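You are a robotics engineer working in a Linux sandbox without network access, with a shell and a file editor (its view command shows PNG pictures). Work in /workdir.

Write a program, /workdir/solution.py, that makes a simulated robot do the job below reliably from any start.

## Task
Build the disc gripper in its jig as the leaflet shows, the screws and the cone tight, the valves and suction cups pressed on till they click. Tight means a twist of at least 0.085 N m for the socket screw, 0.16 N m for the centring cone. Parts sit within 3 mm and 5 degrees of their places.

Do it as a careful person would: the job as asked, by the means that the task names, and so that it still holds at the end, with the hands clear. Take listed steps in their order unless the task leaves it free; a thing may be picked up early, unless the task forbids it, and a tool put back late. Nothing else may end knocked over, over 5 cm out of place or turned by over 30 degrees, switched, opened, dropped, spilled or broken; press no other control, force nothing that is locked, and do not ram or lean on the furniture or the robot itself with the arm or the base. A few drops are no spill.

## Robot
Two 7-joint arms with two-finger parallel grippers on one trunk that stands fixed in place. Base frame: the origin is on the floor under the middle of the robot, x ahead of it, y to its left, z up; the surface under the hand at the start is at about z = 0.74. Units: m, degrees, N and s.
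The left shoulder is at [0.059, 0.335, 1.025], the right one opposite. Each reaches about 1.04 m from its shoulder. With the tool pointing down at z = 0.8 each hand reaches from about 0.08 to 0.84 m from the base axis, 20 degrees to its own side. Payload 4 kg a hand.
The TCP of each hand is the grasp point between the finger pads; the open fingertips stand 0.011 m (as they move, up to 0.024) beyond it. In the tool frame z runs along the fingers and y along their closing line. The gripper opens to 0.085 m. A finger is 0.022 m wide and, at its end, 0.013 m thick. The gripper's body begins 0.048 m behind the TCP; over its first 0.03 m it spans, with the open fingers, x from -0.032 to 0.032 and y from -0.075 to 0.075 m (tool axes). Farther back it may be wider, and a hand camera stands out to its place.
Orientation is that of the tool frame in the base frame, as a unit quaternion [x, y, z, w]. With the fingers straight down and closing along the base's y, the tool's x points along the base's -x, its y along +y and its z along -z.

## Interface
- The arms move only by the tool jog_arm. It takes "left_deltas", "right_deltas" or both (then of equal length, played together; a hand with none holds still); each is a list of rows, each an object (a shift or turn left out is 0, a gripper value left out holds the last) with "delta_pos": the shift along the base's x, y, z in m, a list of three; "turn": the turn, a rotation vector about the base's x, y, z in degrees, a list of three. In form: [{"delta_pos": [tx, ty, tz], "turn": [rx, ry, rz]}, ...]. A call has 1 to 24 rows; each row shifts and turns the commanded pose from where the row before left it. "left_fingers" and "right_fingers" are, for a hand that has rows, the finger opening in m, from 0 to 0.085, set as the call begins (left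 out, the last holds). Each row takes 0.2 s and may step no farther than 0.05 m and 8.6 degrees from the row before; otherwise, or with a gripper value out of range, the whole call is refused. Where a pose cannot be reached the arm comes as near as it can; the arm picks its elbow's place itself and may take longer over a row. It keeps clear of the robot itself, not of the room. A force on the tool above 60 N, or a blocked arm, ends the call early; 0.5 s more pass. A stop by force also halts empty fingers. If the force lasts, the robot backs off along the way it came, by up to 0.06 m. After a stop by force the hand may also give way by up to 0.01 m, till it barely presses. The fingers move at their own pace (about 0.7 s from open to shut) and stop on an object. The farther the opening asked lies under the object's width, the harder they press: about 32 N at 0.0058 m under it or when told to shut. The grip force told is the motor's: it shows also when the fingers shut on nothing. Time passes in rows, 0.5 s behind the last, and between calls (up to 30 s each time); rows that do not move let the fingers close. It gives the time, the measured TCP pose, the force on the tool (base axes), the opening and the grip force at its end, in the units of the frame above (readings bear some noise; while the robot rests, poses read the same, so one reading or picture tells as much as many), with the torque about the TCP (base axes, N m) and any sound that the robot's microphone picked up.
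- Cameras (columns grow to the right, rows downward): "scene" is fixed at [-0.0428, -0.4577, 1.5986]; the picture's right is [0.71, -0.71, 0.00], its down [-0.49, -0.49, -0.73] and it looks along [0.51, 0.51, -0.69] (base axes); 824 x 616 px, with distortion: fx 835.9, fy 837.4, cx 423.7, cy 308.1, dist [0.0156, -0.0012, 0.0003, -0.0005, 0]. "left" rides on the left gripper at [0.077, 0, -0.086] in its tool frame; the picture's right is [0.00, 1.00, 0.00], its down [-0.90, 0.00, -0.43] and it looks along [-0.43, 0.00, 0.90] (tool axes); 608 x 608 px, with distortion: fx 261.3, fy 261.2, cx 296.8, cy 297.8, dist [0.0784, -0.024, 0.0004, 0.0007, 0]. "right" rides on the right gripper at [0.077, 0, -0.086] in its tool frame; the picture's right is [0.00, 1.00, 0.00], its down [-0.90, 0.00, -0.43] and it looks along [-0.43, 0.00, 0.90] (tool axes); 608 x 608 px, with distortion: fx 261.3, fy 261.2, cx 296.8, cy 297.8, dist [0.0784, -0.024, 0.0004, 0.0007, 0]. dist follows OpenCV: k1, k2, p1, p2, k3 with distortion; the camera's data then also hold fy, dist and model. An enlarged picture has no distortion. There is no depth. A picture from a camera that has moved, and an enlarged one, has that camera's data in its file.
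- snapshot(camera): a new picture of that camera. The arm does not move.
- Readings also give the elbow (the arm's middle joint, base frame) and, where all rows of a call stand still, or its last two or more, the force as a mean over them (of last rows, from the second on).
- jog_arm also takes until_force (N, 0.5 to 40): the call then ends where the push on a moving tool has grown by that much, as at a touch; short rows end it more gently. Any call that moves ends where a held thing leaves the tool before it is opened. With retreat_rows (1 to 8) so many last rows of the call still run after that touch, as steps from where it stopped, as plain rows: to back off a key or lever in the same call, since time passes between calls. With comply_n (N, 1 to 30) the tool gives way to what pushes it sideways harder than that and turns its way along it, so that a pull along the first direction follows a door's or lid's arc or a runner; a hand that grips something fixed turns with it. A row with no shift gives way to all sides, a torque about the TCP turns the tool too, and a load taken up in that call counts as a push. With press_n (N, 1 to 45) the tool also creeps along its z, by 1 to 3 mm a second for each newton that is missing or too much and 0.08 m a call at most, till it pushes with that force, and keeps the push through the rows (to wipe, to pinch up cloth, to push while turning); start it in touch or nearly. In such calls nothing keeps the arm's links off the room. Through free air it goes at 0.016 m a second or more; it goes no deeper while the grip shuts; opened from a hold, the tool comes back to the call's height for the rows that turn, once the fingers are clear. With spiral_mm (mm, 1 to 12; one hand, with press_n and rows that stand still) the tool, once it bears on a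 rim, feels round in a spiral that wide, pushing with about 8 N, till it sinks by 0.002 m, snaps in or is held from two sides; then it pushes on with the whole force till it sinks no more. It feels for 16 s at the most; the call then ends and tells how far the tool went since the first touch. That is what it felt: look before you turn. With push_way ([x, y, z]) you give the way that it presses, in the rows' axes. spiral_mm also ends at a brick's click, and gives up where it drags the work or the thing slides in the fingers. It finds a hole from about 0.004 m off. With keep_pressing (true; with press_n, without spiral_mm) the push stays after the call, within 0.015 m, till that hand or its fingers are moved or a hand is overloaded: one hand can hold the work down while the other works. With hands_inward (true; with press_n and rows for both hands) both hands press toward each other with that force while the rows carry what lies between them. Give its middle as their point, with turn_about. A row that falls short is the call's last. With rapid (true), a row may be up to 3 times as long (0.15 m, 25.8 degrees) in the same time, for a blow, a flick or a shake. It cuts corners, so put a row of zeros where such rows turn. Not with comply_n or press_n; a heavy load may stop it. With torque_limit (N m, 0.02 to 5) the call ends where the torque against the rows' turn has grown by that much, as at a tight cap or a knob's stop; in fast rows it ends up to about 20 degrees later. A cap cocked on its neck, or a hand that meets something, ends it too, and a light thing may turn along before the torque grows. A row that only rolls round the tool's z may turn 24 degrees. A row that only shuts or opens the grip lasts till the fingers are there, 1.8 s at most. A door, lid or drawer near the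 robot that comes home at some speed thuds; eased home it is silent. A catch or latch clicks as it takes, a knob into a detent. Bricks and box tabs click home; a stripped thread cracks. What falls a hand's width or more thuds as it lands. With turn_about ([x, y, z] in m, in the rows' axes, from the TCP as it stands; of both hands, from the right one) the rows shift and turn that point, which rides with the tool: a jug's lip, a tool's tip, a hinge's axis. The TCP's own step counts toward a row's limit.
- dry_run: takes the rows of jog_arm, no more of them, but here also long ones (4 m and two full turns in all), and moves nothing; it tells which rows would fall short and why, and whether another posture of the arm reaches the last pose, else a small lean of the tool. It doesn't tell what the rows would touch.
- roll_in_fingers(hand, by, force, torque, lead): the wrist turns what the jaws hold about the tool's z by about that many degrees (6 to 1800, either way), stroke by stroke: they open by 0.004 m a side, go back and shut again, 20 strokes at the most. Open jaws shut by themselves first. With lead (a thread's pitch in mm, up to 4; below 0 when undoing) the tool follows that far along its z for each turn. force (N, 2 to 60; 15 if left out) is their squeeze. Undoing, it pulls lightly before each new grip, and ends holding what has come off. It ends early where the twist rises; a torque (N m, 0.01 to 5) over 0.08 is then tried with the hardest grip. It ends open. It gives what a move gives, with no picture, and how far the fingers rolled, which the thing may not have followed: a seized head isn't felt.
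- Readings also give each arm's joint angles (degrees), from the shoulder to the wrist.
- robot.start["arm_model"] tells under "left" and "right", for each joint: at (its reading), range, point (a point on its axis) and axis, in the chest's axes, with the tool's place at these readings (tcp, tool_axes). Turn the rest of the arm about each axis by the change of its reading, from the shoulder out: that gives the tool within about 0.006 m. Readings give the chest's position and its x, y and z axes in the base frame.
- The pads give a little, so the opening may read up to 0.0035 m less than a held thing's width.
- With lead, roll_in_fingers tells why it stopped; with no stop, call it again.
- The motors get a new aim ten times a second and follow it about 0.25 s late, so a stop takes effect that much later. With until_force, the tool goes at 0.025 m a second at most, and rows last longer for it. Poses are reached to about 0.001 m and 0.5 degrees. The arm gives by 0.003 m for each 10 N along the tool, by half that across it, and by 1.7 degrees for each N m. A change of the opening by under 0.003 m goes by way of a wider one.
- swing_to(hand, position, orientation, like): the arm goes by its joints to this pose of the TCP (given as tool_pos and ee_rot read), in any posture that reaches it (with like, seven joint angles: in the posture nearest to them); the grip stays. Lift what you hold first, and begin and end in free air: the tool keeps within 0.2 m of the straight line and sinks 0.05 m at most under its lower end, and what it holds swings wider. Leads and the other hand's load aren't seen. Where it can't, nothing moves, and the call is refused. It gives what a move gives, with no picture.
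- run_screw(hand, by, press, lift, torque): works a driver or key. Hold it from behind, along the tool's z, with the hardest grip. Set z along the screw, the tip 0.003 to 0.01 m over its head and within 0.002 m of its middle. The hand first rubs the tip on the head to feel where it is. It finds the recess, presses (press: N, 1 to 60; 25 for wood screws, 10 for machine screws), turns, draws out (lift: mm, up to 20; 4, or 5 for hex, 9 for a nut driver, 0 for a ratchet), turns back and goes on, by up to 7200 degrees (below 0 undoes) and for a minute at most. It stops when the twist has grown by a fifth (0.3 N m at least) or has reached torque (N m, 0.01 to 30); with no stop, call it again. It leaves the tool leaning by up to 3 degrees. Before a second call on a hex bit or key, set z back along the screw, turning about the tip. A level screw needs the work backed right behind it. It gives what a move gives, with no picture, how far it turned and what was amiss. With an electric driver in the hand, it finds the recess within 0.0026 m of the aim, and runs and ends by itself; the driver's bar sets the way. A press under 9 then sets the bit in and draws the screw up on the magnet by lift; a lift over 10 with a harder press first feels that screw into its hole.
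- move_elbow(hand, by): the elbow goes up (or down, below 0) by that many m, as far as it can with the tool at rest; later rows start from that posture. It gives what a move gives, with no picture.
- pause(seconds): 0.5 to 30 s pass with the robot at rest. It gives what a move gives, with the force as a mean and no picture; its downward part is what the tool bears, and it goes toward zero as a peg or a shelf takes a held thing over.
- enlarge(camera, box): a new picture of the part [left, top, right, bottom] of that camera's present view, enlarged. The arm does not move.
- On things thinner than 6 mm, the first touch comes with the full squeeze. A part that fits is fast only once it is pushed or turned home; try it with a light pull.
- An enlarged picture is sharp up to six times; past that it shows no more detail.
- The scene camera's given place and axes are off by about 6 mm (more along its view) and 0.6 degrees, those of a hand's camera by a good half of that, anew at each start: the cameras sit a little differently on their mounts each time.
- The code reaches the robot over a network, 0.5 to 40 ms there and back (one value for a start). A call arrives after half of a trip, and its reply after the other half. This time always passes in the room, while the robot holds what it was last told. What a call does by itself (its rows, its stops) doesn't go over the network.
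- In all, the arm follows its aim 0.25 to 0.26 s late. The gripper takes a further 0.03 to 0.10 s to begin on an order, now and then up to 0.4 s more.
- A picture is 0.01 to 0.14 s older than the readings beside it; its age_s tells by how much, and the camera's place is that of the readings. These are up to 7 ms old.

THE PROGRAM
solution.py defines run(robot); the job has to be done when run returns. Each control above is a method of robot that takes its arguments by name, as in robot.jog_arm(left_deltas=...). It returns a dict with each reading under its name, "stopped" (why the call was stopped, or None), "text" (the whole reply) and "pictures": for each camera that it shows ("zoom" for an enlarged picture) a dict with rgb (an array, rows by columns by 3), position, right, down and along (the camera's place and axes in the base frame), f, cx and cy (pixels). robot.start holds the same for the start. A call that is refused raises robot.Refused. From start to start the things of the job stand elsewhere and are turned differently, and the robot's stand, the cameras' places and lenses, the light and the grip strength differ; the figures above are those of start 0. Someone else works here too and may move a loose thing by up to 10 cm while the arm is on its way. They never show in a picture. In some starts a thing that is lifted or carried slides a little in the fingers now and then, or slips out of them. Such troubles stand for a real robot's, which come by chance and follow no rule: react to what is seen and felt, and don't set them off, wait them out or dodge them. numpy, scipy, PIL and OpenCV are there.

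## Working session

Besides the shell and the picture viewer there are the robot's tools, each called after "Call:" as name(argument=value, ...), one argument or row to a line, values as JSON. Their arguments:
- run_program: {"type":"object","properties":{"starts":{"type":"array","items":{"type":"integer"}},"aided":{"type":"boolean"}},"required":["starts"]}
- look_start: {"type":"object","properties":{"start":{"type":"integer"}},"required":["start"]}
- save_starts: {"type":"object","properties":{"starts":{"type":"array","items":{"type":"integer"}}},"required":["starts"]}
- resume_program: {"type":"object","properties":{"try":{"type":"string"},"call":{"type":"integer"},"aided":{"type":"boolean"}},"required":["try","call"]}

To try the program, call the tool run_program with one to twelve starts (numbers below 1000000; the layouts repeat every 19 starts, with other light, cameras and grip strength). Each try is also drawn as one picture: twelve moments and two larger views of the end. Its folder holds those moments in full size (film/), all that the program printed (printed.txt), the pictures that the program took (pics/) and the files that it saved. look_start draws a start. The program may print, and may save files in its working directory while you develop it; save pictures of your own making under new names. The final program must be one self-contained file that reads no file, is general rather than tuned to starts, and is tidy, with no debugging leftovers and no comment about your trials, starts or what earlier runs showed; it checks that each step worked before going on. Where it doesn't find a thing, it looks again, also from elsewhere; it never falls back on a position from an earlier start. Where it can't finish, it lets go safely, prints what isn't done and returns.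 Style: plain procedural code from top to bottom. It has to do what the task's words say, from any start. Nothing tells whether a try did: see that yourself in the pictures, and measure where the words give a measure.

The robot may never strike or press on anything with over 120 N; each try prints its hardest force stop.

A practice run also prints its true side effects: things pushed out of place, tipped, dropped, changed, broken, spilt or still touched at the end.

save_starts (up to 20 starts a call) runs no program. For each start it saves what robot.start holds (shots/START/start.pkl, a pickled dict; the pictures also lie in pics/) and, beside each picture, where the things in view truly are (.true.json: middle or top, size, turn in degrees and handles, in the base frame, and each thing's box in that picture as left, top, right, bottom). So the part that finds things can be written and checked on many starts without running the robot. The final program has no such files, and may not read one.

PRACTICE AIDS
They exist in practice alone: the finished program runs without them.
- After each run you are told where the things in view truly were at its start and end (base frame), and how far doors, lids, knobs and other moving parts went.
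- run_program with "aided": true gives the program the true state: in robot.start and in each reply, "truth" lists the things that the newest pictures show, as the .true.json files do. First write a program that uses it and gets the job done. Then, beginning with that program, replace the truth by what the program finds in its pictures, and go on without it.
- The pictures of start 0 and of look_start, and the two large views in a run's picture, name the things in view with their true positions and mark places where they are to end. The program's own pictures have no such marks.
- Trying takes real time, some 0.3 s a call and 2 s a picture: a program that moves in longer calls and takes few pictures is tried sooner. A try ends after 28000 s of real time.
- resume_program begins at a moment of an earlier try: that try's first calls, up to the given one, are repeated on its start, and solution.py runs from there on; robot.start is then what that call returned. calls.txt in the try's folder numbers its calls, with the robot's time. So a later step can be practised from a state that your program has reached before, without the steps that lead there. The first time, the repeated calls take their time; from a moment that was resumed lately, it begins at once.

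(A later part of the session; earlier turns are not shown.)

View /tmp/a.png

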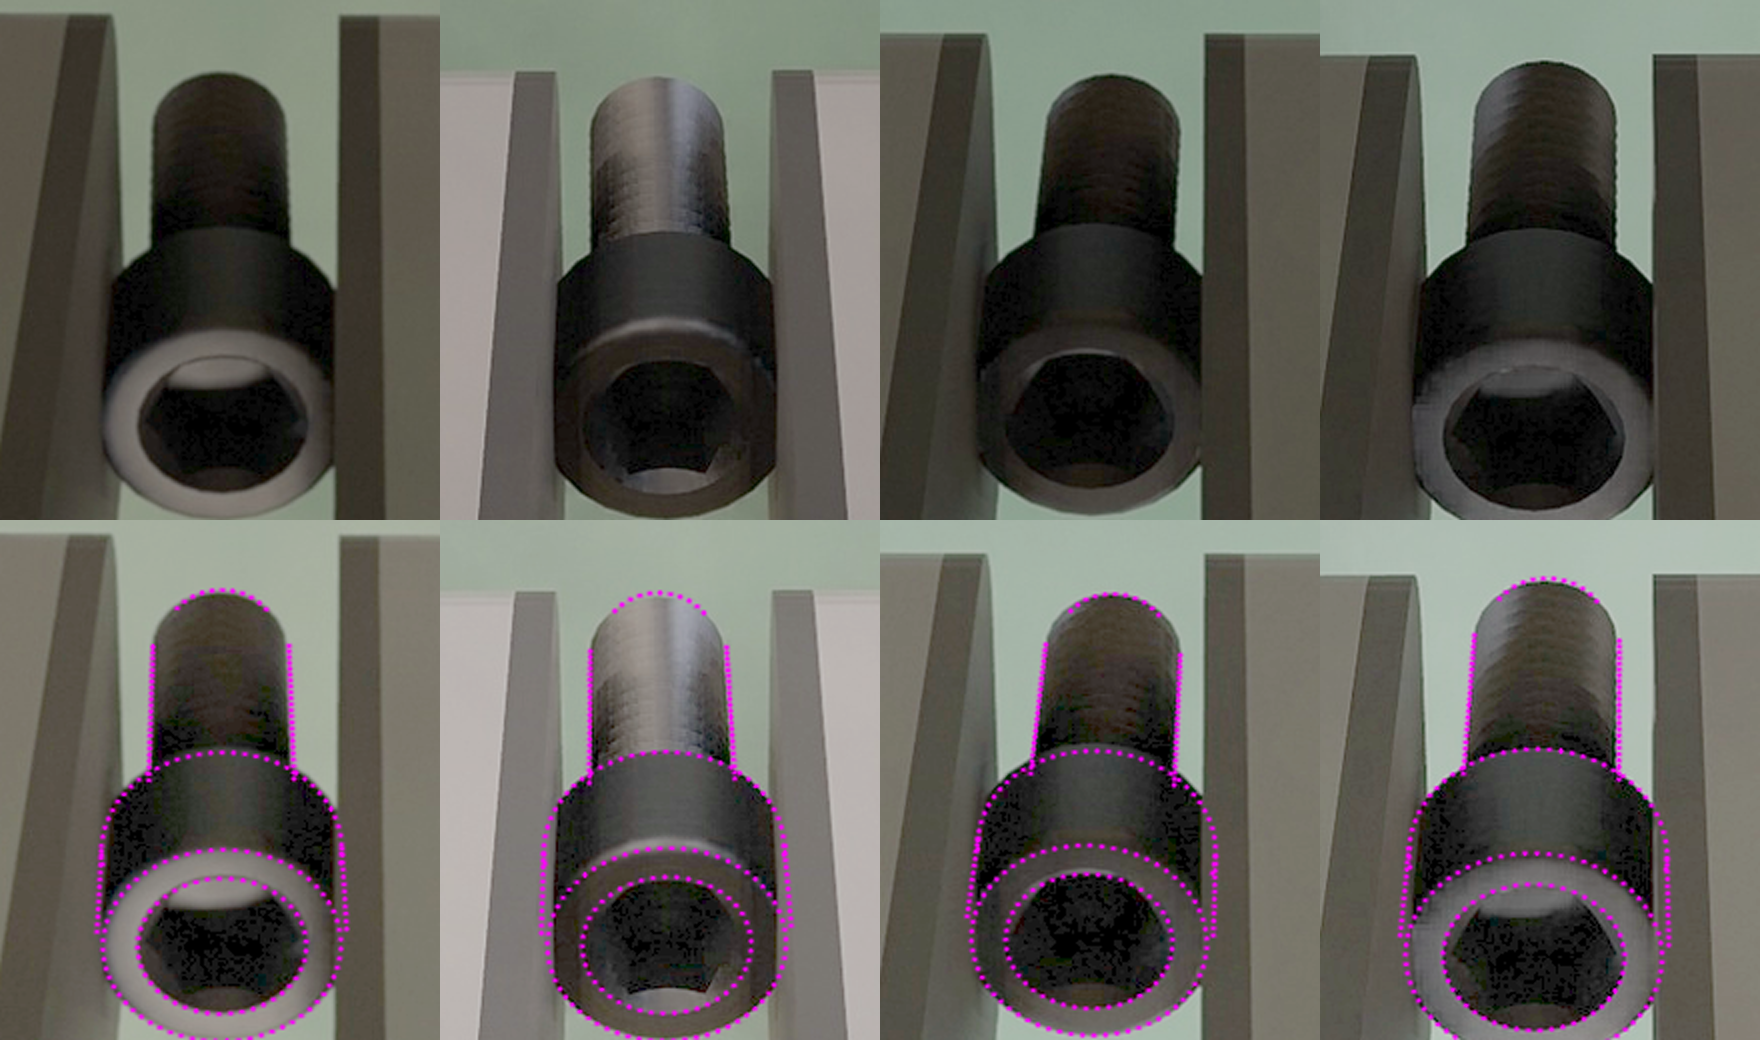

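```bash
cd /workdir && ls && wc -l p_*.py && cat p_job.py
```

```text
ba.py
bak10
bak5
bak6
bak7
bak8
bak9
build.py
cov.py
d_log.py
d_truth.py
devlib.py
dp.py
dr.py
dv.py
e0.py
e1.py
e2.py
e3.py
e4.py
ed.py
ed10.py
ed11.py
ed12.py
ed13.py
ed14.py
ed15.py
ed16.py
ed17.py
ed18.py
ed9.py
ee.py
gs.py
jj.py
kl.py
lib.py
lint.py
mk.sh
ml.py
mont.py
off.py
old_job.py
p_arm.py
p_draw.py
p_fit.py
p_head.py
p_job.py
p_parts.py
p_plan.py
p_scan.py
pics
ra.py
rb.py
rc.py
rep.py
runs
shots
solution.py
sp.py
sp2.py
st.py
start0
sv.py
t1.py
t10.py
t2.py
t3.py
t4.py
t5.py
t6.py
t7.py
t8.py
t9.py
tr.sh
trace.txt
tv.py
vt.py
x_drift.py
x_drop.py
x_drop2.py
x_key.py
x_lean.py
x_peck.py
x_slide.py
x_state.py
x_stud.py
x_survey.py
   223 p_arm.py
    75 p_draw.py
   232 p_fit.py
    86 p_head.py
   729 p_job.py
    75 p_parts.py
   164 p_plan.py
   485 p_scan.py
  2069 total


# ---------------------------------------------------------------- choosing a grip

def open_width(width, margin=0.013):
    return min(width + margin, 0.083)


def strain(hand, *poses):
    """How far the arm is stretched or folded beyond what it does with ease."""
    return sum(max(0, stretch(hand, pose) - 0.67, 0.42 - stretch(hand, pose)) for pose in poses)


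def grasps(kind, pose, lean):
    """Tool poses in which a hand may hold a part for setting it in, leaning about its closing line."""
    pinch = [0, 0, kind.hold - 0.014 + (0.0015 if lean else 0)]
    first, step = {"plate": (0, 90), "key": (90, 180)}.get(kind.name, (0, 15))
    return [pose @ tool_pose(pinch, yaw) @ pose_of(turn=rotation([0, lean, 0])) @ pose_of([0, 0, -0.014])
            for yaw in range(first, 360, step)]


def choices(job, part, poses, width, points):
    """The hands and grasps that reach the part, see it on the way there, and have room among the points.

    left is the tilt in which the part can then be left.
    After a mishap their worth varies a little, so that the next attempt differs.
    """
    for grasp in poses:
        hover = backed_off(grasp)
        hands = [hand for hand in job.hands if within_reach(hand, grasp, hover)]
        if not hands or not in_sight(points, hover, middle_of(part)):
            continue
        room = clearance(points, grasp, open_width(width))
        if room > LEAST_ROOM and lean_of(grasp) < 175:
            way = [backed_off(grasp, HOVER / 2)] + [shifted(hover, UP * rise) for rise in (0, 0.03, 0.06)]
            room = min(room, *(clearance(points, pose, open_width(width)) for pose in way))
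        for hand in hands if room > LEAST_ROOM else ():
            worth = (min(room, 0.003) + 0.2 * min(room, 0.012) - 0.03 * strain(hand, grasp)
                     + 0.0004 * min(job.mishaps, 10) * job.dice.random())
            yield SimpleNamespace(part=part, hand=hand, grasp=grasp, width=width, room=room, worth=worth, left=0)


def viewpoint(kind, release):
    """Where the hand stops on its way to the release, to see both its part and the seat."""
    height = max(kind.gap, 0.055) if kind.back else kind.gap
    return shifted(release, UP * height - unit(release[:3, 0] * [1, 1, 0]) * kind.back)


def releases(hand, kind, grip, target, points, step):
    """The tool poses in which the hand can set its part on the target, with the room that each leaves; best first."""
    options = []
    points = apart_from(points, kind, target)
    for yaw in range(0, 360, step):
        pose = target @ upright([0, 0, 0], yaw) @ inverse(grip)
        if within_reach(hand, pose, viewpoint(kind, pose)):
            room = clearance(points, pose, open_width(kind.width, 0.008))
            options.append((min(room, 0.004) + 0.1 * min(room, 0.015) - 0.01 * strain(hand, pose)
                            - 3e-6 * abs(abs(wrist_roll(hand, pose)) - 100), room, pose))
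    return [option[1:] for option in sorted(options, key=lambda option: -option[0])]


def best_release(hand, kind, grip, target, points):
    return (releases(hand, kind, grip, target, points, kind.repeat or 15) or [(-np.inf, None)])[0]


def plan(job, parts, targets, leans):
    """The choice that leaves the most room for taking a part and for setting it on a target, with the least lean."""
    options = []
    ends = obstacles(job, *parts)
    for lean in leans:
        for part in (part for part in parts if is_standing(part) or part.kind.name == "plate"):
            kind, known = part.kind, {}
            for choice in choices(job, part, grasps(kind, part.pose, lean), kind.width, surroundings(job, part)):
                hand = choice.hand
                if kind.repeat or hand.side not in known:
                    known[hand.side] = [best_release(hand, kind, inverse(choice.grasp) @ part.pose, target, ends)
                                        for target in targets]
                room, release = max(known[hand.side], key=lambda option: option[0])
                if release is not None:
                    choice.room = min(choice.room, room)
                    choice.worth += (min(room, 0.003) + 0.1 * min(room, 0.012) - 0.03 * strain(hand, release)
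                                     - 1e-4 * abs(lean)
                                     - 3e-6 * abs(tool_yaw(hand, release) - tool_yaw(hand, choice.grasp)))
                    options.append(choice)
        if any(option.room > 0.002 for option in options):
            break
    return max(options, key=lambda option: option.worth, default=None)


def ways_to_rest(kind, grip):
    """The poses, over the origin, in which a leaning hand can set down a part that it holds so; most upright first."""
    leans = np.arange(-37, 54)
    turns = DOWN @ rotation(np.outer(leans, [0, 1, 0])) @ grip[:3, :3]
    tilts = np.degrees(np.arccos(np.clip(turns[:, 2, 2], -1, 1)))
    nearest = [(rest, np.argmin(np.abs(tilts - rest) + 0.1 * np.abs(leans))) for rest in kind.rests]
    ways = [turns[index] if rest else np.eye(3) for rest, index in nearest if abs(tilts[index] - rest) < 4.5]
    return [resting(kind, np.zeros(3), turn) for turn in ways + [DOWN @ grip[:3, :3]]]


def holds_of(part, band, held, turn):
    """Tool poses with this turn whose pads lie well on the band, and touch no floor here or when setting down.

    Gives for each the pose, the part's width, how deep the band lies in the pads, and the tilt that it can be left in.
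    """
    kind = part.kind
    band = transform(part.pose, np.linspace(*band, 9))
    across = (transform(part.pose, held) - band[4]) @ turn[:, 1]
    width, tip = np.ptp(across), fingertip(np.ptp(across))
    offsets = np.array(list(product(range(-12, 13), [-(across.min() + across.max()) / 2 / MM], range(25)))) * MM
    x, _, z = np.moveaxis(offsets[:, None] + (band - band[4]) @ turn, -1, 0)
    depths = np.clip(np.minimum(0.011 - np.abs(x), tip - z), 0, 0.003).mean(1)
    places = band[4] - offsets @ turn.T
    corners = places[:, None] + np.array([(-0.011, 0, tip), (0.011, 0, tip)]) @ turn.T
    rest = ways_to_rest(kind, pose_of(turn=turn.T) @ part.pose)[0]
    heights = np.minimum(corners[..., 2] - part.level, transform(rest @ inverse(part.pose), corners)[..., 2])
    depths[heights.min(1) < 0.0008] = -1
    best = {np.argmax(depths - 0.1 * np.abs(offsets[:, 0] - aside) - 0.02 * np.abs(offsets[:, 2] - tip + 0.01))
            for aside in (0, -0.007, 0.007)}
    return [(pose_of(places[index], turn), width, depths[index] - 0.1 * abs(offsets[index, 0]), lean_of(rest))
            for index in best if depths[index] > 0.001 and width < 0.075]


def ways_to_hold(part):
    """The ways to take a fallen part, the surest first.

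    Each has the ends of a band on the part, the height from which on it lies between the pads, tool yaws and leans.
    """
    kind, slope = part.kind, abs(lean_of(part.pose) - 90)
    band = np.outer(kind.band, UP)
    if kind.name == "key":
        yaws = yaw_of(part.pose) + np.array([0, 180])
        wings = [[(0, side * y, KEY_LENGTH) for y in (0.018, 0.032)] for side in (-1, 1)]
        return [(band, 0.054, yaws, STEEP_LEANS)] + [(wing, 0.0975, yaws + 90, (0, 15, -15)) for wing in wings]
    heading = 0 if slope > 80 else np.degrees(np.arctan2(part.pose[1, 2], part.pose[0, 2]))
    step = 15 if slope > 80 else 90 if slope < 10 and kind.radius < 0.015 else 180
    return [(band, 0, heading + np.arange(0, 360, step), STEEP_LEANS),
            (band, 0, heading + np.arange(0, 360, 15), range(-40, 60, 8)),
            ([band[1] - UP * 0.004, band[1]], 0, heading + np.arange(0, 360, 15), STEEP_LEANS)]


def hold_by_stud(job, plate):
    """The choice by which the plate can be taken by the stud in its middle, if there is one."""
    body = plate.kind.points[np.linalg.norm(plate.kind.points[:, :2], axis=1) > 0.005]
    points = np.vstack([surroundings(job, plate), transform(plate.pose, body)])
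    poses = [plate.pose @ tool_pose(UP * 0.035, yaw) for yaw in range(0, 360, 15)]
    return max(choices(job, plate, poses, 0.0069, points), key=lambda option: option.worth, default=None)


def best_hold(job, part):
    """The choice by which a part in any pose can be taken away and left most nearly upright, if there is one."""
    kind, options = part.kind, []
    if kind.name == "plate":
        return hold_by_stud(job, part)
    for band, lowest, yaws, leans in ways_to_hold(part):
        held = kind.points[:, 2] >= lowest
        points = np.vstack([surroundings(job, part), transform(part.pose, kind.points[~held])])
        for yaw, lean in product(yaws, leans):
            turn = rotation([0, 0, yaw]) @ DOWN @ rotation([0, lean, 0])
            for grasp, width, depth, left in holds_of(part, band, kind.points[held], turn):
                for choice in choices(job, part, [grasp], width, points):
                    homeless = (kind.name == "key" and left < 2
                                and way_home(job, choice.hand, part, inverse(grasp) @ part.pose) is None)
                    choice.left = 90 if homeless else left
                    choice.worth += depth - 1e-4 * choice.left - 2e-5 * abs(lean)
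                    options.append(choice)
        if options:
            return max(options, key=lambda option: option.worth)


def key_home(job):
    return named(job, "rack")[0].pose @ KEY_HOME


def way_home(job, hand, key, grip):
    """The tool pose in which a hand that has the key by the ends of its handle stands it in its tube, if there is one."""
    options = releases(hand, key.kind, grip, key_home(job), obstacles(job, key), 15)
    return options[0][1] if options and options[0][0] > 0.003 else None


def finished_work(job):
    """Points on the plate, the cone and the cups as they will stand over the jig."""
    plate = named(job, "jig")[0].pose @ upright(UP * 0.063)
    placed = [("plate", (0, 0, 0)), ("cone", (0, 0, 8))] + [("cup", (*at, 30)) for at in POSTS]
    return np.vstack([transform(plate, KINDS[name].points + np.multiply(at, MM)) for name, at in placed])


def room_on_bench(job, part):
    """How far each cell of the bench lies from its edge and from the other things."""
    free = job.ground.copy()
    free[cells_of(np.vstack([obstacles(job, part), finished_work(job)]))] = False
    return ndimage.distance_transform_edt(free) * CELL


def free_spots(job, part):
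    """Places on the bench that are well clear of other things; first those in easy reach and far from its edge."""
    room = room_on_bench(job, part)
    far = np.max([np.linalg.norm(BENCH[..., :2] - hand.shoulder[:2], axis=-1) for hand in job.hands], 0)
    worth = np.minimum(room, part.kind.radius + 0.07) - 0.3 * np.maximum(far - 0.62, 0) - 0.01 * far
    worth -= 0.15 * np.maximum(0.45 - BENCH[..., 0], 0)
    worth[room < part.kind.radius + 0.025] = -np.inf
    spots = []
    while len(spots) < 30 and worth.max() > -np.inf:
        spots.append(upright(BENCH[np.unravel_index(worth.argmax(), worth.shape)]))
        worth[np.linalg.norm(BENCH - spots[-1][:3, 3], axis=-1) < 0.07] = -np.inf
    return spots


# ---------------------------------------------------------------- picking up and setting in

def reach_down(job, hand, part, grasp):
    """Brings the open fingers round the part. Close over a floor, they feel for it to get their height right."""
    gap = pad_height(grasp, hand.opening) - part.level
    move(job, hand, backed_off(grasp), rest=0)
    if move(job, hand, shifted(grasp, UP * max(0.004 - gap, 0)), until_force=6, rest=0):
        raise lost(job, part, "is in the way of the fingers")
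    if gap < 0.013 and (is_standing(part) or part.kind.name != "plate"):
        touched = move(job, hand, shifted(grasp, -UP * (gap + 0.004)), step=0.001, until_force=3)
        felt = shifted(hand.pose, UP * gap)
        move(job, hand, felt if touched and felt[2, 3] - grasp[2, 3] < 0.0045 else grasp, rest=0)


def pick(job, choice):
    """Lifts the chosen part. A doubtful one is only looked at, as the choice may then be another."""
    hand, part, grasp = choice.hand, choice.part, choice.grasp
    travel(job, hand, backed_off(grasp), open_width(choice.width))
    if part.doubtful:
        look_over(job, hand, part)
        part.doubtful = False
        return
    grip = inverse(grasp) @ part.pose
    if not measure(job, hand, part):
        raise lost(job, part, "is not where it was")
    reach_down(job, hand, part, levelled(part.pose) @ inverse(grip))
    if abs(set_fingers(job, hand, 0) - choice.width) > 0.004:
        set_fingers(job, hand, open_width(choice.width))
        raise lost(job, part, "is not between the fingers")
    hand.part, hand.grip, hand.width, part.racked = part, grip, choice.width, False
    lifted = shifted(hand.pose, UP * 0.004)
    move(job, hand, lifted, backed_off(lifted, HOVER - 0.004), step=0.012)


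def line_up(job, hand, support, seats):
    """Brings the held part over one of the seats (poses in the support's frame), by what the camera shows of both.

    Gives that seat and the tool pose in which the part sits in it.
    """
    kind, points = hand.part.kind, obstacles(job)
    if kind.name == "key":
        see_handle(job, hand)
    options = [(*best_release(hand, kind, hand.grip, support.pose @ seat, points), seat) for seat in seats]
    _, release, seat = max(options, key=lambda option: option[0])
    if release is None:
        raise Trouble(f"the {kind.name} cannot reach its place in this grip")
    seated = inverse(support.pose) @ release @ hand.grip
    travel(job, hand, viewpoint(kind, release))
    if not (see_key(job, hand) if kind.name == "key" else measure_grip(job, hand)):
        raise Trouble(f"the {kind.name} has shifted in the fingers")
    if not measure(job, hand, support):
        raise Trouble(f"the {support.kind.name} is not seen")
    release = support.pose @ seated @ inverse(hand.grip)
    move(job, hand, at_height(release, hand.pose[2, 3]), shifted(release, UP * kind.gap), step=0.015)
    if support.kind.name == "plate" and measure(job, hand, support, strict=True):
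        release = support.pose @ seated @ inverse(hand.grip)
        move(job, hand, shifted(release, UP * kind.gap), rest=0)
    return seat, release
< truncated lines 364-488 >
...f stands_badly(job, part):
    """Whether the part has fallen over, lies on the work, or stands where the finished work would shut it in."""
    if part.level > TABLE or not is_standing(part):
        return True
    kind, work = part.kind, finished_work(job)
    if kind.name in ("block", "plate") or np.linalg.norm(work - part.pose[:3, 3], axis=1).min() > 0.12:
        return False
    poses = [grasp for lean in LEANS for grasp in grasps(kind, part.pose, lean)]
    points = np.vstack([surroundings(job, part), work])
    return not any(choice.room > 0.002 for choice in choices(job, part, poses, kind.width, points))


def tidy_up(job):
    for _ in range(20):
        part = next((thing for thing in job.things if is_loose(thing) and stands_badly(job, thing)), None)
        if part is None:
            return
        shift_part(job, part)
    raise GiveUp("a part cannot be stood up")


def fetch(job, name, targets, leans=LEANS):
    """Gives a hand that holds a part of this kind in a grip that suits one of the targets.

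    A part that no hand can take straight there is first put down where both reach it.
    """
    for _ in range(10):
        for hand in job.hands:
            if hand.part:
                return hand
        parts = [thing for thing in named(job, name) if not thing.mounted]
        choice = plan(job, parts, targets, leans)
        if choice:
            pick(job, choice)
        else:
            shift_part(job, parts[0])
            tidy_up(job)
    raise GiveUp(f"no hand can bring the {name} to its place")


# ---------------------------------------------------------------- the key

def tip_of(hand):
    return transform(hand.pose, hand.grip[:3, 3])


def hold_tip_at(hand, tip):
    """Notes where the key's tip is in the tool frame. The key swivels about the middle of its handle."""
    axis = unit(np.array([0, 0, tip[2] - KEY_LENGTH]) - tip)
    hand.grip = pose_of(tip, rotation(np.degrees(np.cross(hand.grip[:3, 2], axis))) @ hand.grip[:3, :3])


def see_tip(hand, view, reach):
    """Corrects the place of the key's tip in the hand, across the fingers. Tells whether it was seen."""
    first = search(view, KEY_TIP, [hand.pose @ pose_of(hand.grip[:3, 3])], reach)
    seen, share = refine_from_round(view, KEY_TIP, first, 0.0013, [0.001, 0.001, 1e-5, 0.3, 0.3, 0.3])
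    if share >= 0.6:
        hold_tip_at(hand, transform(inverse(hand.pose), seen[:3, 3]))
    return share >= 0.6


def see_key(job, hand):
    return see_handle(job, hand) | see_tip(hand, view_of(job, hand, tip_of(hand), 0.02), 0.008)


def key_at(hand, tip, yaw):
    """The tool pose that has the key upright with its tip at the point; at full stretch it leans toward the shoulder."""
    turn = rotation([0, 0, yaw]) @ DOWN @ rotation(np.degrees(np.cross(hand.grip[:3, 2], -UP)))
    inward = unit(np.cross(UP, hand.shoulder - tip))
    for lean in np.arange(0, 8, 0.25):
        pose = pose_of(tip, rotation(inward * lean) @ turn) @ pose_of(-hand.grip[:3, 3])
        if stretch(hand, shifted(pose, UP * 0.01)) < ARM_LENGTH:
            break
    return pose


def yaw_for(hand, point, roll):
    """The tool's yaw that has the wrist at this roll over the point."""
    return roll + bearing(hand, point) + 160 * hand.sign


def gauge_key(job, hand, plate, screw):
    """Sets the key's tip lightly on a bare place of the plate beside the screw, to learn where it is in the hand.

    Tells whether the key sits well enough to work with.
    """
    see_handle(job, hand)
    if hand.grip[2, 3] > 0.115 or abs(hand.grip[0, 3]) > 0.012:
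        return False
    outward = unit(transform(inverse(plate.pose), screw.pose[:3, 3]) * [1, 1, 0])
    place = rotation([0, 0, 45]) @ outward * 0.029 + UP * 0.008
    yaw = yaw_for(hand, plate.pose[:3, 3], 120)
    travel(job, hand, key_at(hand, transform(plate.pose, place) + UP * 0.035, yaw))
    if not measure(job, hand, plate):
        raise Trouble("the plate is not seen")
    if not see_tip(hand, view_of(job, hand, tip_of(hand), 0.025), 0.015):
        return False
    move(job, hand, key_at(hand, transform(plate.pose, place) + UP * 0.02, yaw), step=0.006, rest=0)
    if not move(job, hand, key_at(hand, transform(plate.pose, place) - UP * 0.012, yaw), step=0.002, until_force=4):
        raise Trouble("the key's tip touches nothing")
    measure(job, hand, plate)
    sight = tip_of(hand) - transform(hand.pose, hand.mount[:3, 3])
    tip = tip_of(hand) + sight * (transform(plate.pose, place)[2] - tip_of(hand)[2]) / sight[2]
    hold_tip_at(hand, transform(inverse(hand.pose), tip))
    move(job, hand, key_at(hand, tip + UP * 0.02, yaw), step=0.01, rest=0)
    return True


def head_of(screw):
    return transform(screw.pose, [0, 0, 0.0219])


def recess_yaw(view, head):
    """The direction of a corner of the recess, from how far its dark reaches out along the rim that faces the camera."""
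    sight = head - view["pose"][:3, 3]
    angles = np.arctan2(sight[1], sight[0]) + np.radians(np.arange(-90, 90, 2))
    rays = np.stack([np.cos(angles), np.sin(angles), 0 * angles], 1)
    dark = -log_brightness(view, head + MM * (rays[:, None] * np.linspace(2.4, 3.1, 8)[:, None] - 0.5 * UP)).mean(1)
    dark -= ndimage.uniform_filter1d(dark, 30)
    return np.degrees(np.angle((dark * np.hanning(len(dark)) * np.exp(6j * angles)).sum())) / 6


def see_head(view, screw):
    """Corrects the screw's place and turn from a picture of its head."""
    pose = search(view, SCREW_HEAD, [screw.pose], 0.004)
    pose, _ = refine_from_round(view, SCREW_HEAD, pose, 0.0007, [0.001, 0.001, 1e-5, 0.01, 0.01, 0.01])
    pose = upright(pose[:3, 3], recess_yaw(view, transform(pose, [0, 0, 0.0219])))
    pose, share = refine_from_round(view, SCREW_HEAD + HEXAGON, pose, 0.0003, [0.001, 0.001, 1e-5, 0.01, 0.01, 1])
    if share < 0.4:
        raise Trouble("the screw's head is not seen")
    screw.pose = upright(pose[:3, 3], recess_yaw(view, transform(pose, [0, 0, 0.0219])))


def aim_key(job, hand, screw):
    """Looks at key and recess. Gives the tool's yaw in which they are alike, with the wrist wound back."""
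    first = yaw_for(hand, head_of(screw), 130)
    for _ in range(3):
        yaw = first + wrap(yaw_of(screw.pose) + 30 - first, 60)
        move(job, hand, key_at(hand, head_of(screw) + UP * 0.004, yaw) @ pose_of([-0.008, 0, 0]), step=0.01, rest=2)
        touches = job.reply[hand.side + "_force"][2] > 3
        view, before = view_of(job, hand, head_of(screw), 0.02), tip_of(hand)
        if touches or not see_tip(hand, view, 0.006) or np.linalg.norm(tip_of(hand) - before) > 0.0015:
            raise Trouble("the key has shifted in the fingers")
        see_head(view, screw)
        twist = wrap(yaw_of(screw.pose) + 30 - yaw, 60)
        if abs(twist) < 12:
            break
    return yaw + twist


def engage(job, hand, screw):
    """Puts the key's tip into the screw's recess. How hard it then bears tells whether it went in."""
    for _ in range(5):
        yaw = aim_key(job, hand, screw)
        move(job, hand, key_at(hand, head_of(screw) + UP * 0.003, yaw), step=0.004)
        move(job, hand, shifted(hand.pose, -UP * (0.003 + RECESS + 2 * GIVE)), step=0.0015, rest=4)
        push = job.reply[hand.side + "_force"][2]
        if push < 6:
            screw.pose = shifted(screw.pose, UP * (push - 2) * GIVE / 2)
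            return
        rise = max(0, (push - 2) * GIVE - RECESS)
        screw.pose = shifted(screw.pose, UP * rise)
        move(job, hand, shifted(hand.pose, UP * (0.009 + rise)), step=0.003, rest=0)
    raise Trouble("the key finds no recess")


def turn_key(job, hand, angle, **options):
    """Turns the key about its shaft and follows the thread. Tells whether the twist has stopped it."""
    tip, axis = tip_of(hand), (hand.pose @ hand.grip)[:3, 2]
    poses = [pose_of(tip + axis * LEAD * turn / 360, rotation(axis * turn)) @ pose_of(-tip) @ hand.pose
             for turn in np.linspace(0, angle, int(abs(angle) / 7.5) + 2)[1:]]
    return move(job, hand, *poses, **options)


def pull_up(job, hand):
    """Turns the key on by small steps. Tells whether the screw has come tight."""
    for _ in range(14):
        if wrist_roll(hand, hand.pose) > -165:
            turn_key(job, hand, -2.5, rest=3)
            if job.reply[hand.side + "_wrist_torque"][2] >= SCREW_TORQUE:
                return True
    return False


# ---------------------------------------------------------------- the steps of the leaflet

def set_in(job, name, support, seats, fasten=None, leans=LEANS):
    """Sets one part of this kind into one of the seats, which is then taken off the list."""
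    job.seats = [Thing(KINDS[name], support.pose @ seat, support.pose[2, 3] + max(seat[2, 3], 0.008)) for seat in seats]
    hand = fetch(job, name, [thing.pose for thing in job.seats], leans)
    seat, release = line_up(job, hand, support, seats)
    job.clicked = False
    lower(job, hand, release)
    if fasten:
        fasten(job, hand)
    part = let_go(job, hand, release @ hand.grip)
    part.mounted = bool(fasten)
    if fasten is not press_home:
        check_seated(job, hand, part, support)
    part.mounted, job.seats = True, []
    seats[:] = [other for other in seats if other is not seat]


def press_home(job, hand):
    """Presses the held part down, harder and harder, till it clicks."""
    lowest = hand.pose[2, 3] - 0.018
    for force in (12, 20, 30, 40):
        if not job.clicked and hand.pose[2, 3] > lowest:
            move(job, hand, rest=8, press_n=force, push_way=[0, 0, -1])
    if not job.clicked:
        raise Trouble(f"the {hand.part.kind.name} does not click home")


def spin_tight(job, hand):
    """Screws the held cone down with the fingers."""
    for _ in range(6):
        reply = command(job, hand, "roll_in_fingers", hand=hand.side, by=1800, force=15, torque=CONE_TORQUE, lead=1.0)
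        if "torque" in (reply["stopped"] or ""):
            return
    let_go(job, hand, hand.pose @ hand.grip)
    raise GiveUp("the cone does not come tight")


def tighten(job, plate, screw):
    """Drives the screw down with the key, stroke by stroke, till it is tight."""
    hand = fetch(job, "key", [key_home(job)], (0,))
    if not gauge_key(job, hand, plate, screw):
        put_down(job, hand)
        raise Trouble("the key needs a fresh grip")
    for _ in range(14):
        engage(job, hand, screw)
        start = wrist_roll(hand, hand.pose)
        tight = turn_key(job, hand, -150 - start, torque_limit=0.1) and pull_up(job, hand)
        turned = wrist_roll(hand, hand.pose) - start
        screw.turns -= turned / 360
        screw.pose = screw.pose @ upright(UP * LEAD * turned / 360, turned)
        screw.pose = at_height(screw.pose, max(screw.pose[2, 3], plate.pose[2, 3] - 0.0085))
        turn_key(job, hand, 4, rest=0)
        move(job, hand, shifted(hand.pose, UP * 0.01), step=0.003, rest=0)
        if tight:
            if screw.turns < 3:
                raise Trouble("a screw sticks before its head is down")
            return
    raise Trouble("the screw does not come tight")


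def return_key(job):
    """Has the key end in its tube, with its handle turned as it was found."""
    empty_hands(job)
    if abs(wrap(yaw_of(named(job, "key")[0].pose) - yaw_of(key_home(job)), 180)) > 15:
        put_down(job, fetch(job, "key", [key_home(job)], (0,)))


def lift_clear(job):
    for hand in job.hands:
        if hand.pose[2, 3] < 0.95:
            move(job, hand, backed_off(hand.pose, 0.02), drawn_in(hand, backed_off(hand.pose), np.inf), step=0.012)


def recover(job):
    """Gets the hands clear and, unless the work with the key just goes on, has every loose part found and standing."""
    lift_clear(job)
    if missing(job) or not any(hand.part in named(job, "key") and hand.width == hand.part.kind.width for hand in job.hands):
        empty_hands(job)
        look_again(job)
        tidy_up(job)


def insist(job, step, *arguments):
    """Runs a step. After a mishap it recovers and runs the step again."""
    for job.mishaps in range(20):
        try:
            if job.mishaps:
                recover(job)
            return step(job, *arguments)
        except Trouble as trouble:
            print(f"Trying again, as {trouble}.")
    raise GiveUp("a step keeps failing")


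def fill(job, name, support, places, height, fasten=None, leans=LEANS):
    seats = [upright(np.r_[place, height] * MM) for place in places]
    while seats:
        insist(job, set_in, name, named(job, support)[0], seats, fasten, leans)


def get_ready(job):
    for hand in job.hands:
        move(job, hand, parked(hand), fingers=0.03)
        calibrate(job, hand)
    survey(job)


def mount_screws(job):
    block, plate = named(job, "block")[0], named(job, "plate")[0]
    threads = transform(inverse(plate.pose) @ block.pose, [(-0.019, 0, 0), (0.019, 0, 0)])[:, :2] / MM
    fill(job, "screw", "plate", [min(spokes(19), key=lambda at: np.linalg.norm(at - thread)) for thread in threads], -1.7)
    for screw in named(job, "screw"):
        insist(job, tighten, plate, screw)
    insist(job, return_key)


def stand_down(job):
    """Puts down whatever a hand still holds, and parks both hands."""
    for hand in job.hands:
        for _ in range(3):
            try:
                lift_clear(job)
                if hand.part:
                    put_down(job, hand)
                travel(job, hand, parked(hand))
                break
            except Trouble as trouble:
                print(f"While clearing the hands, {trouble}.")


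STEPS = [
    ("find the parts", lambda job: insist(job, get_ready)),
    ("make room round the jig", lambda job: insist(job, tidy_up)),
    ("set the block into the jig", lambda job: insist(job, set_in, "block", named(job, "jig")[0], [upright(UP * 0.025, 90)])),
    ("set the plate on the block", lambda job: fill(job, "plate", "block", [(0, 0)], 38)),
    ("screw the plate down and put the key back", mount_screws),
    ("screw the cone on", lambda job: fill(job, "cone", "plate", [(0, 0)], 8, spin_tight, (0,))),
    ("press the valves on", lambda job: fill(job, "valve", "plate", NIPPLES, 8, press_home)),
    ("set the springs on the posts", lambda job: fill(job, "spring", "plate", POSTS, 8)),
    ("press the cups on", lambda job: fill(job, "cup", "plate", POSTS, 30, press_home))]


def run(robot):
    job = SimpleNamespace(robot=robot, reply=robot.start, things=[], seats=[], duds=[], wall=np.zeros((0, 3)),
                          clicked=False, mishaps=0, dice=np.random.default_rng(0),
                          ground=np.zeros(BENCH.shape[:2], bool), last_seen=np.array([0.55, 0, TABLE]),
                          hands=[new_hand(robot.start, side) for side in ("left", "right")])
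    for done, (_, step) in enumerate(STEPS):
        try:
            step(job)
        except GiveUp as reason:
            print(f"Stopped, as {reason}. Still to do: " + "; ".join(what for what, _ in STEPS[done:]) + ".")
            break
    stand_down(job)
```

```bash
cd /workdir && sed -n 232,365p p_job.py
```

```text
        raise lost(job, part, "is not where it was")
    reach_down(job, hand, part, levelled(part.pose) @ inverse(grip))
    if abs(set_fingers(job, hand, 0) - choice.width) > 0.004:
        set_fingers(job, hand, open_width(choice.width))
        raise lost(job, part, "is not between the fingers")
    hand.part, hand.grip, hand.width, part.racked = part, grip, choice.width, False
    lifted = shifted(hand.pose, UP * 0.004)
    move(job, hand, lifted, backed_off(lifted, HOVER - 0.004), step=0.012)


def line_up(job, hand, support, seats):
    """Brings the held part over one of the seats (poses in the support's frame), by what the camera shows of both.

    Gives that seat and the tool pose in which the part sits in it.
    """
    kind, points = hand.part.kind, obstacles(job)
    if kind.name == "key":
        see_handle(job, hand)
    options = [(*best_release(hand, kind, hand.grip, support.pose @ seat, points), seat) for seat in seats]
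    _, release, seat = max(options, key=lambda option: option[0])
    if release is None:
        raise Trouble(f"the {kind.name} cannot reach its place in this grip")
    seated = inverse(support.pose) @ release @ hand.grip
    travel(job, hand, viewpoint(kind, release))
    if not (see_key(job, hand) if kind.name == "key" else measure_grip(job, hand)):
        raise Trouble(f"the {kind.name} has shifted in the fingers")
    if not measure(job, hand, support):
        raise Trouble(f"the {support.kind.name} is not seen")
    release = support.pose @ seated @ inverse(hand.grip)
    move(job, hand, at_height(release, hand.pose[2, 3]), shifted(release, UP * kind.gap), step=0.015)
    if support.kind.name == "plate" and measure(job, hand, support, strict=True):
        release = support.pose @ seated @ inverse(hand.grip)
        move(job, hand, shifted(release, UP * kind.gap), rest=0)
    return seat, release


def peck(job, hand, release, spacing):
    """Lowers the held part at spots round the aim till it finds the opening. Gives the tool pose in which it sits there."""
    kind = hand.part.kind
    for offset in np.vstack([(0, 0), *(spokes(spacing * ring, 0, 6 * ring) for ring in (1, 2, 3))]):
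        aim = shifted(release, np.r_[offset, 0])
        move(job, hand, shifted(aim, UP * min(kind.gap, 0.042)), step=0.005)
        move(job, hand, aim, step=0.002, until_force=3)
        if hand.pose[2, 3] - aim[2, 3] < kind.entry:
            return aim
        move(job, hand, shifted(aim, UP * min(kind.gap, 0.042)), step=0.005, rest=0)


def lower(job, hand, release):
    """Lowers the held part into its seat, feeling round for the opening if it bears on the rim.

    A spring is not dragged over the rim, as it would swivel in the fingers.
    """
    kind = hand.part.kind
    if kind.name == "spring":
        peck(job, hand, release, 0.0018)
    else:
        move(job, hand, shifted(release, -UP * 0.004), step=0.002, until_force=4 if kind.radius < 0.02 else 8)
        if hand.pose[2, 3] - release[2, 3] > kind.home:
            move(job, hand, rest=3, press_n=8, spiral_mm=4, push_way=[0, 0, -1])
    miss = hand.pose[:3, 3] - release[:3, 3]
    if miss[2] > kind.entry or np.linalg.norm(miss[:2]) > 0.008:
        raise Trouble(f"the {kind.name} does not go in")


def let_go(job, hand, pose):
    """Leaves the held part in the pose and draws the hand back."""
    part, hand.part = hand.part, None
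    part.pose = pose
    set_fingers(job, hand, max(hand.opening, open_width(hand.width, 0.008)))
    move(job, hand, backed_off(hand.pose), step=0.015)
    return part


def check_seated(job, hand, part, support):
    """Makes sure that a part that was let go stands where it was put, if need be by a look from elsewhere."""
    place, slack = part.pose, {"key": 0.009, "screw": 0.003}.get(part.kind.name, 0.004)
    for attempt in range(3):
        if attempt:
            yaw = tool_yaw(hand, hand.pose) - np.sign(wrist_roll(hand, hand.pose)) * 50
            travel(job, hand, drawn_in(hand, tool_pose(hand.pose[:3, 3] + UP * 0.015, yaw), np.inf))
            seat = inverse(support.pose) @ place
            measure(job, hand, support)
            part.pose = place = support.pose @ seat
        if measure(job, hand, part) and (np.abs(difference(part.pose, place)[:3]) < [slack, slack, 0.003]).all():
            return
        part.pose = place
    if part.mounted:
        raise GiveUp(f"the {part.kind.name} is fast but not in its place")
    raise lost(job, part, "does not stand where it was put")


def put_key_back(job, hand):
    """Stands the held key in its tube. Tells whether the hand's grip allows that."""
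    rack = named(job, "rack")[0]
    if hand.width == hand.part.kind.width:
        _, release = line_up(job, hand, rack, [KEY_HOME])
        lower(job, hand, release)
    else:
        release = way_home(job, hand, hand.part, hand.grip)
        if release is not None:
            travel(job, hand, shifted(release, UP * hand.part.kind.gap))
            release = peck(job, hand, release, 0.0028)
        if release is None:
            return False
    key = let_go(job, hand, levelled(release @ hand.grip, 10))
    key.racked, key.level = True, TABLE + RACK_TOP
    check_seated(job, hand, key, rack)
    return True


def release_on_bench(job, hand):
    """A tool pose that leaves the held part on a free spot: upright, or else so that the next grip can right it."""
    kind, fallback = hand.part.kind, None
    spots, points, free = free_spots(job, hand.part), obstacles(job), room_on_bench(job, hand.part) > 0.02
    for rest in ways_to_rest(kind, hand.grip):
        stands = lean_of(rest) < 2
        options = [] if stands and kind.name == "key" else (
            release for spot in spots
            for room, release in releases(hand, kind, hand.grip @ inverse(rest), spot, points, 15)[::3]
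            if room > 0.003 and free[cells_of(transform(release @ hand.grip, kind.points))].all())
        for _, release in zip(range(16), options):
            sequel = None if stands else best_hold(job, Thing(kind, release @ hand.grip))
            if stands or sequel and sequel.left < lean_of(rest) - 30:
                return release
            fallback = release if fallback is None else fallback
    if fallback is None:
        raise Trouble(f"there is no place to put the {kind.name} down")
    return fallback


def put_down(job, hand):
    """Leaves the key in its tube, or the held thing on a free spot, where it is then to be looked for."""
    if hand.part.kind.name == "key" and put_key_back(job, hand):
```

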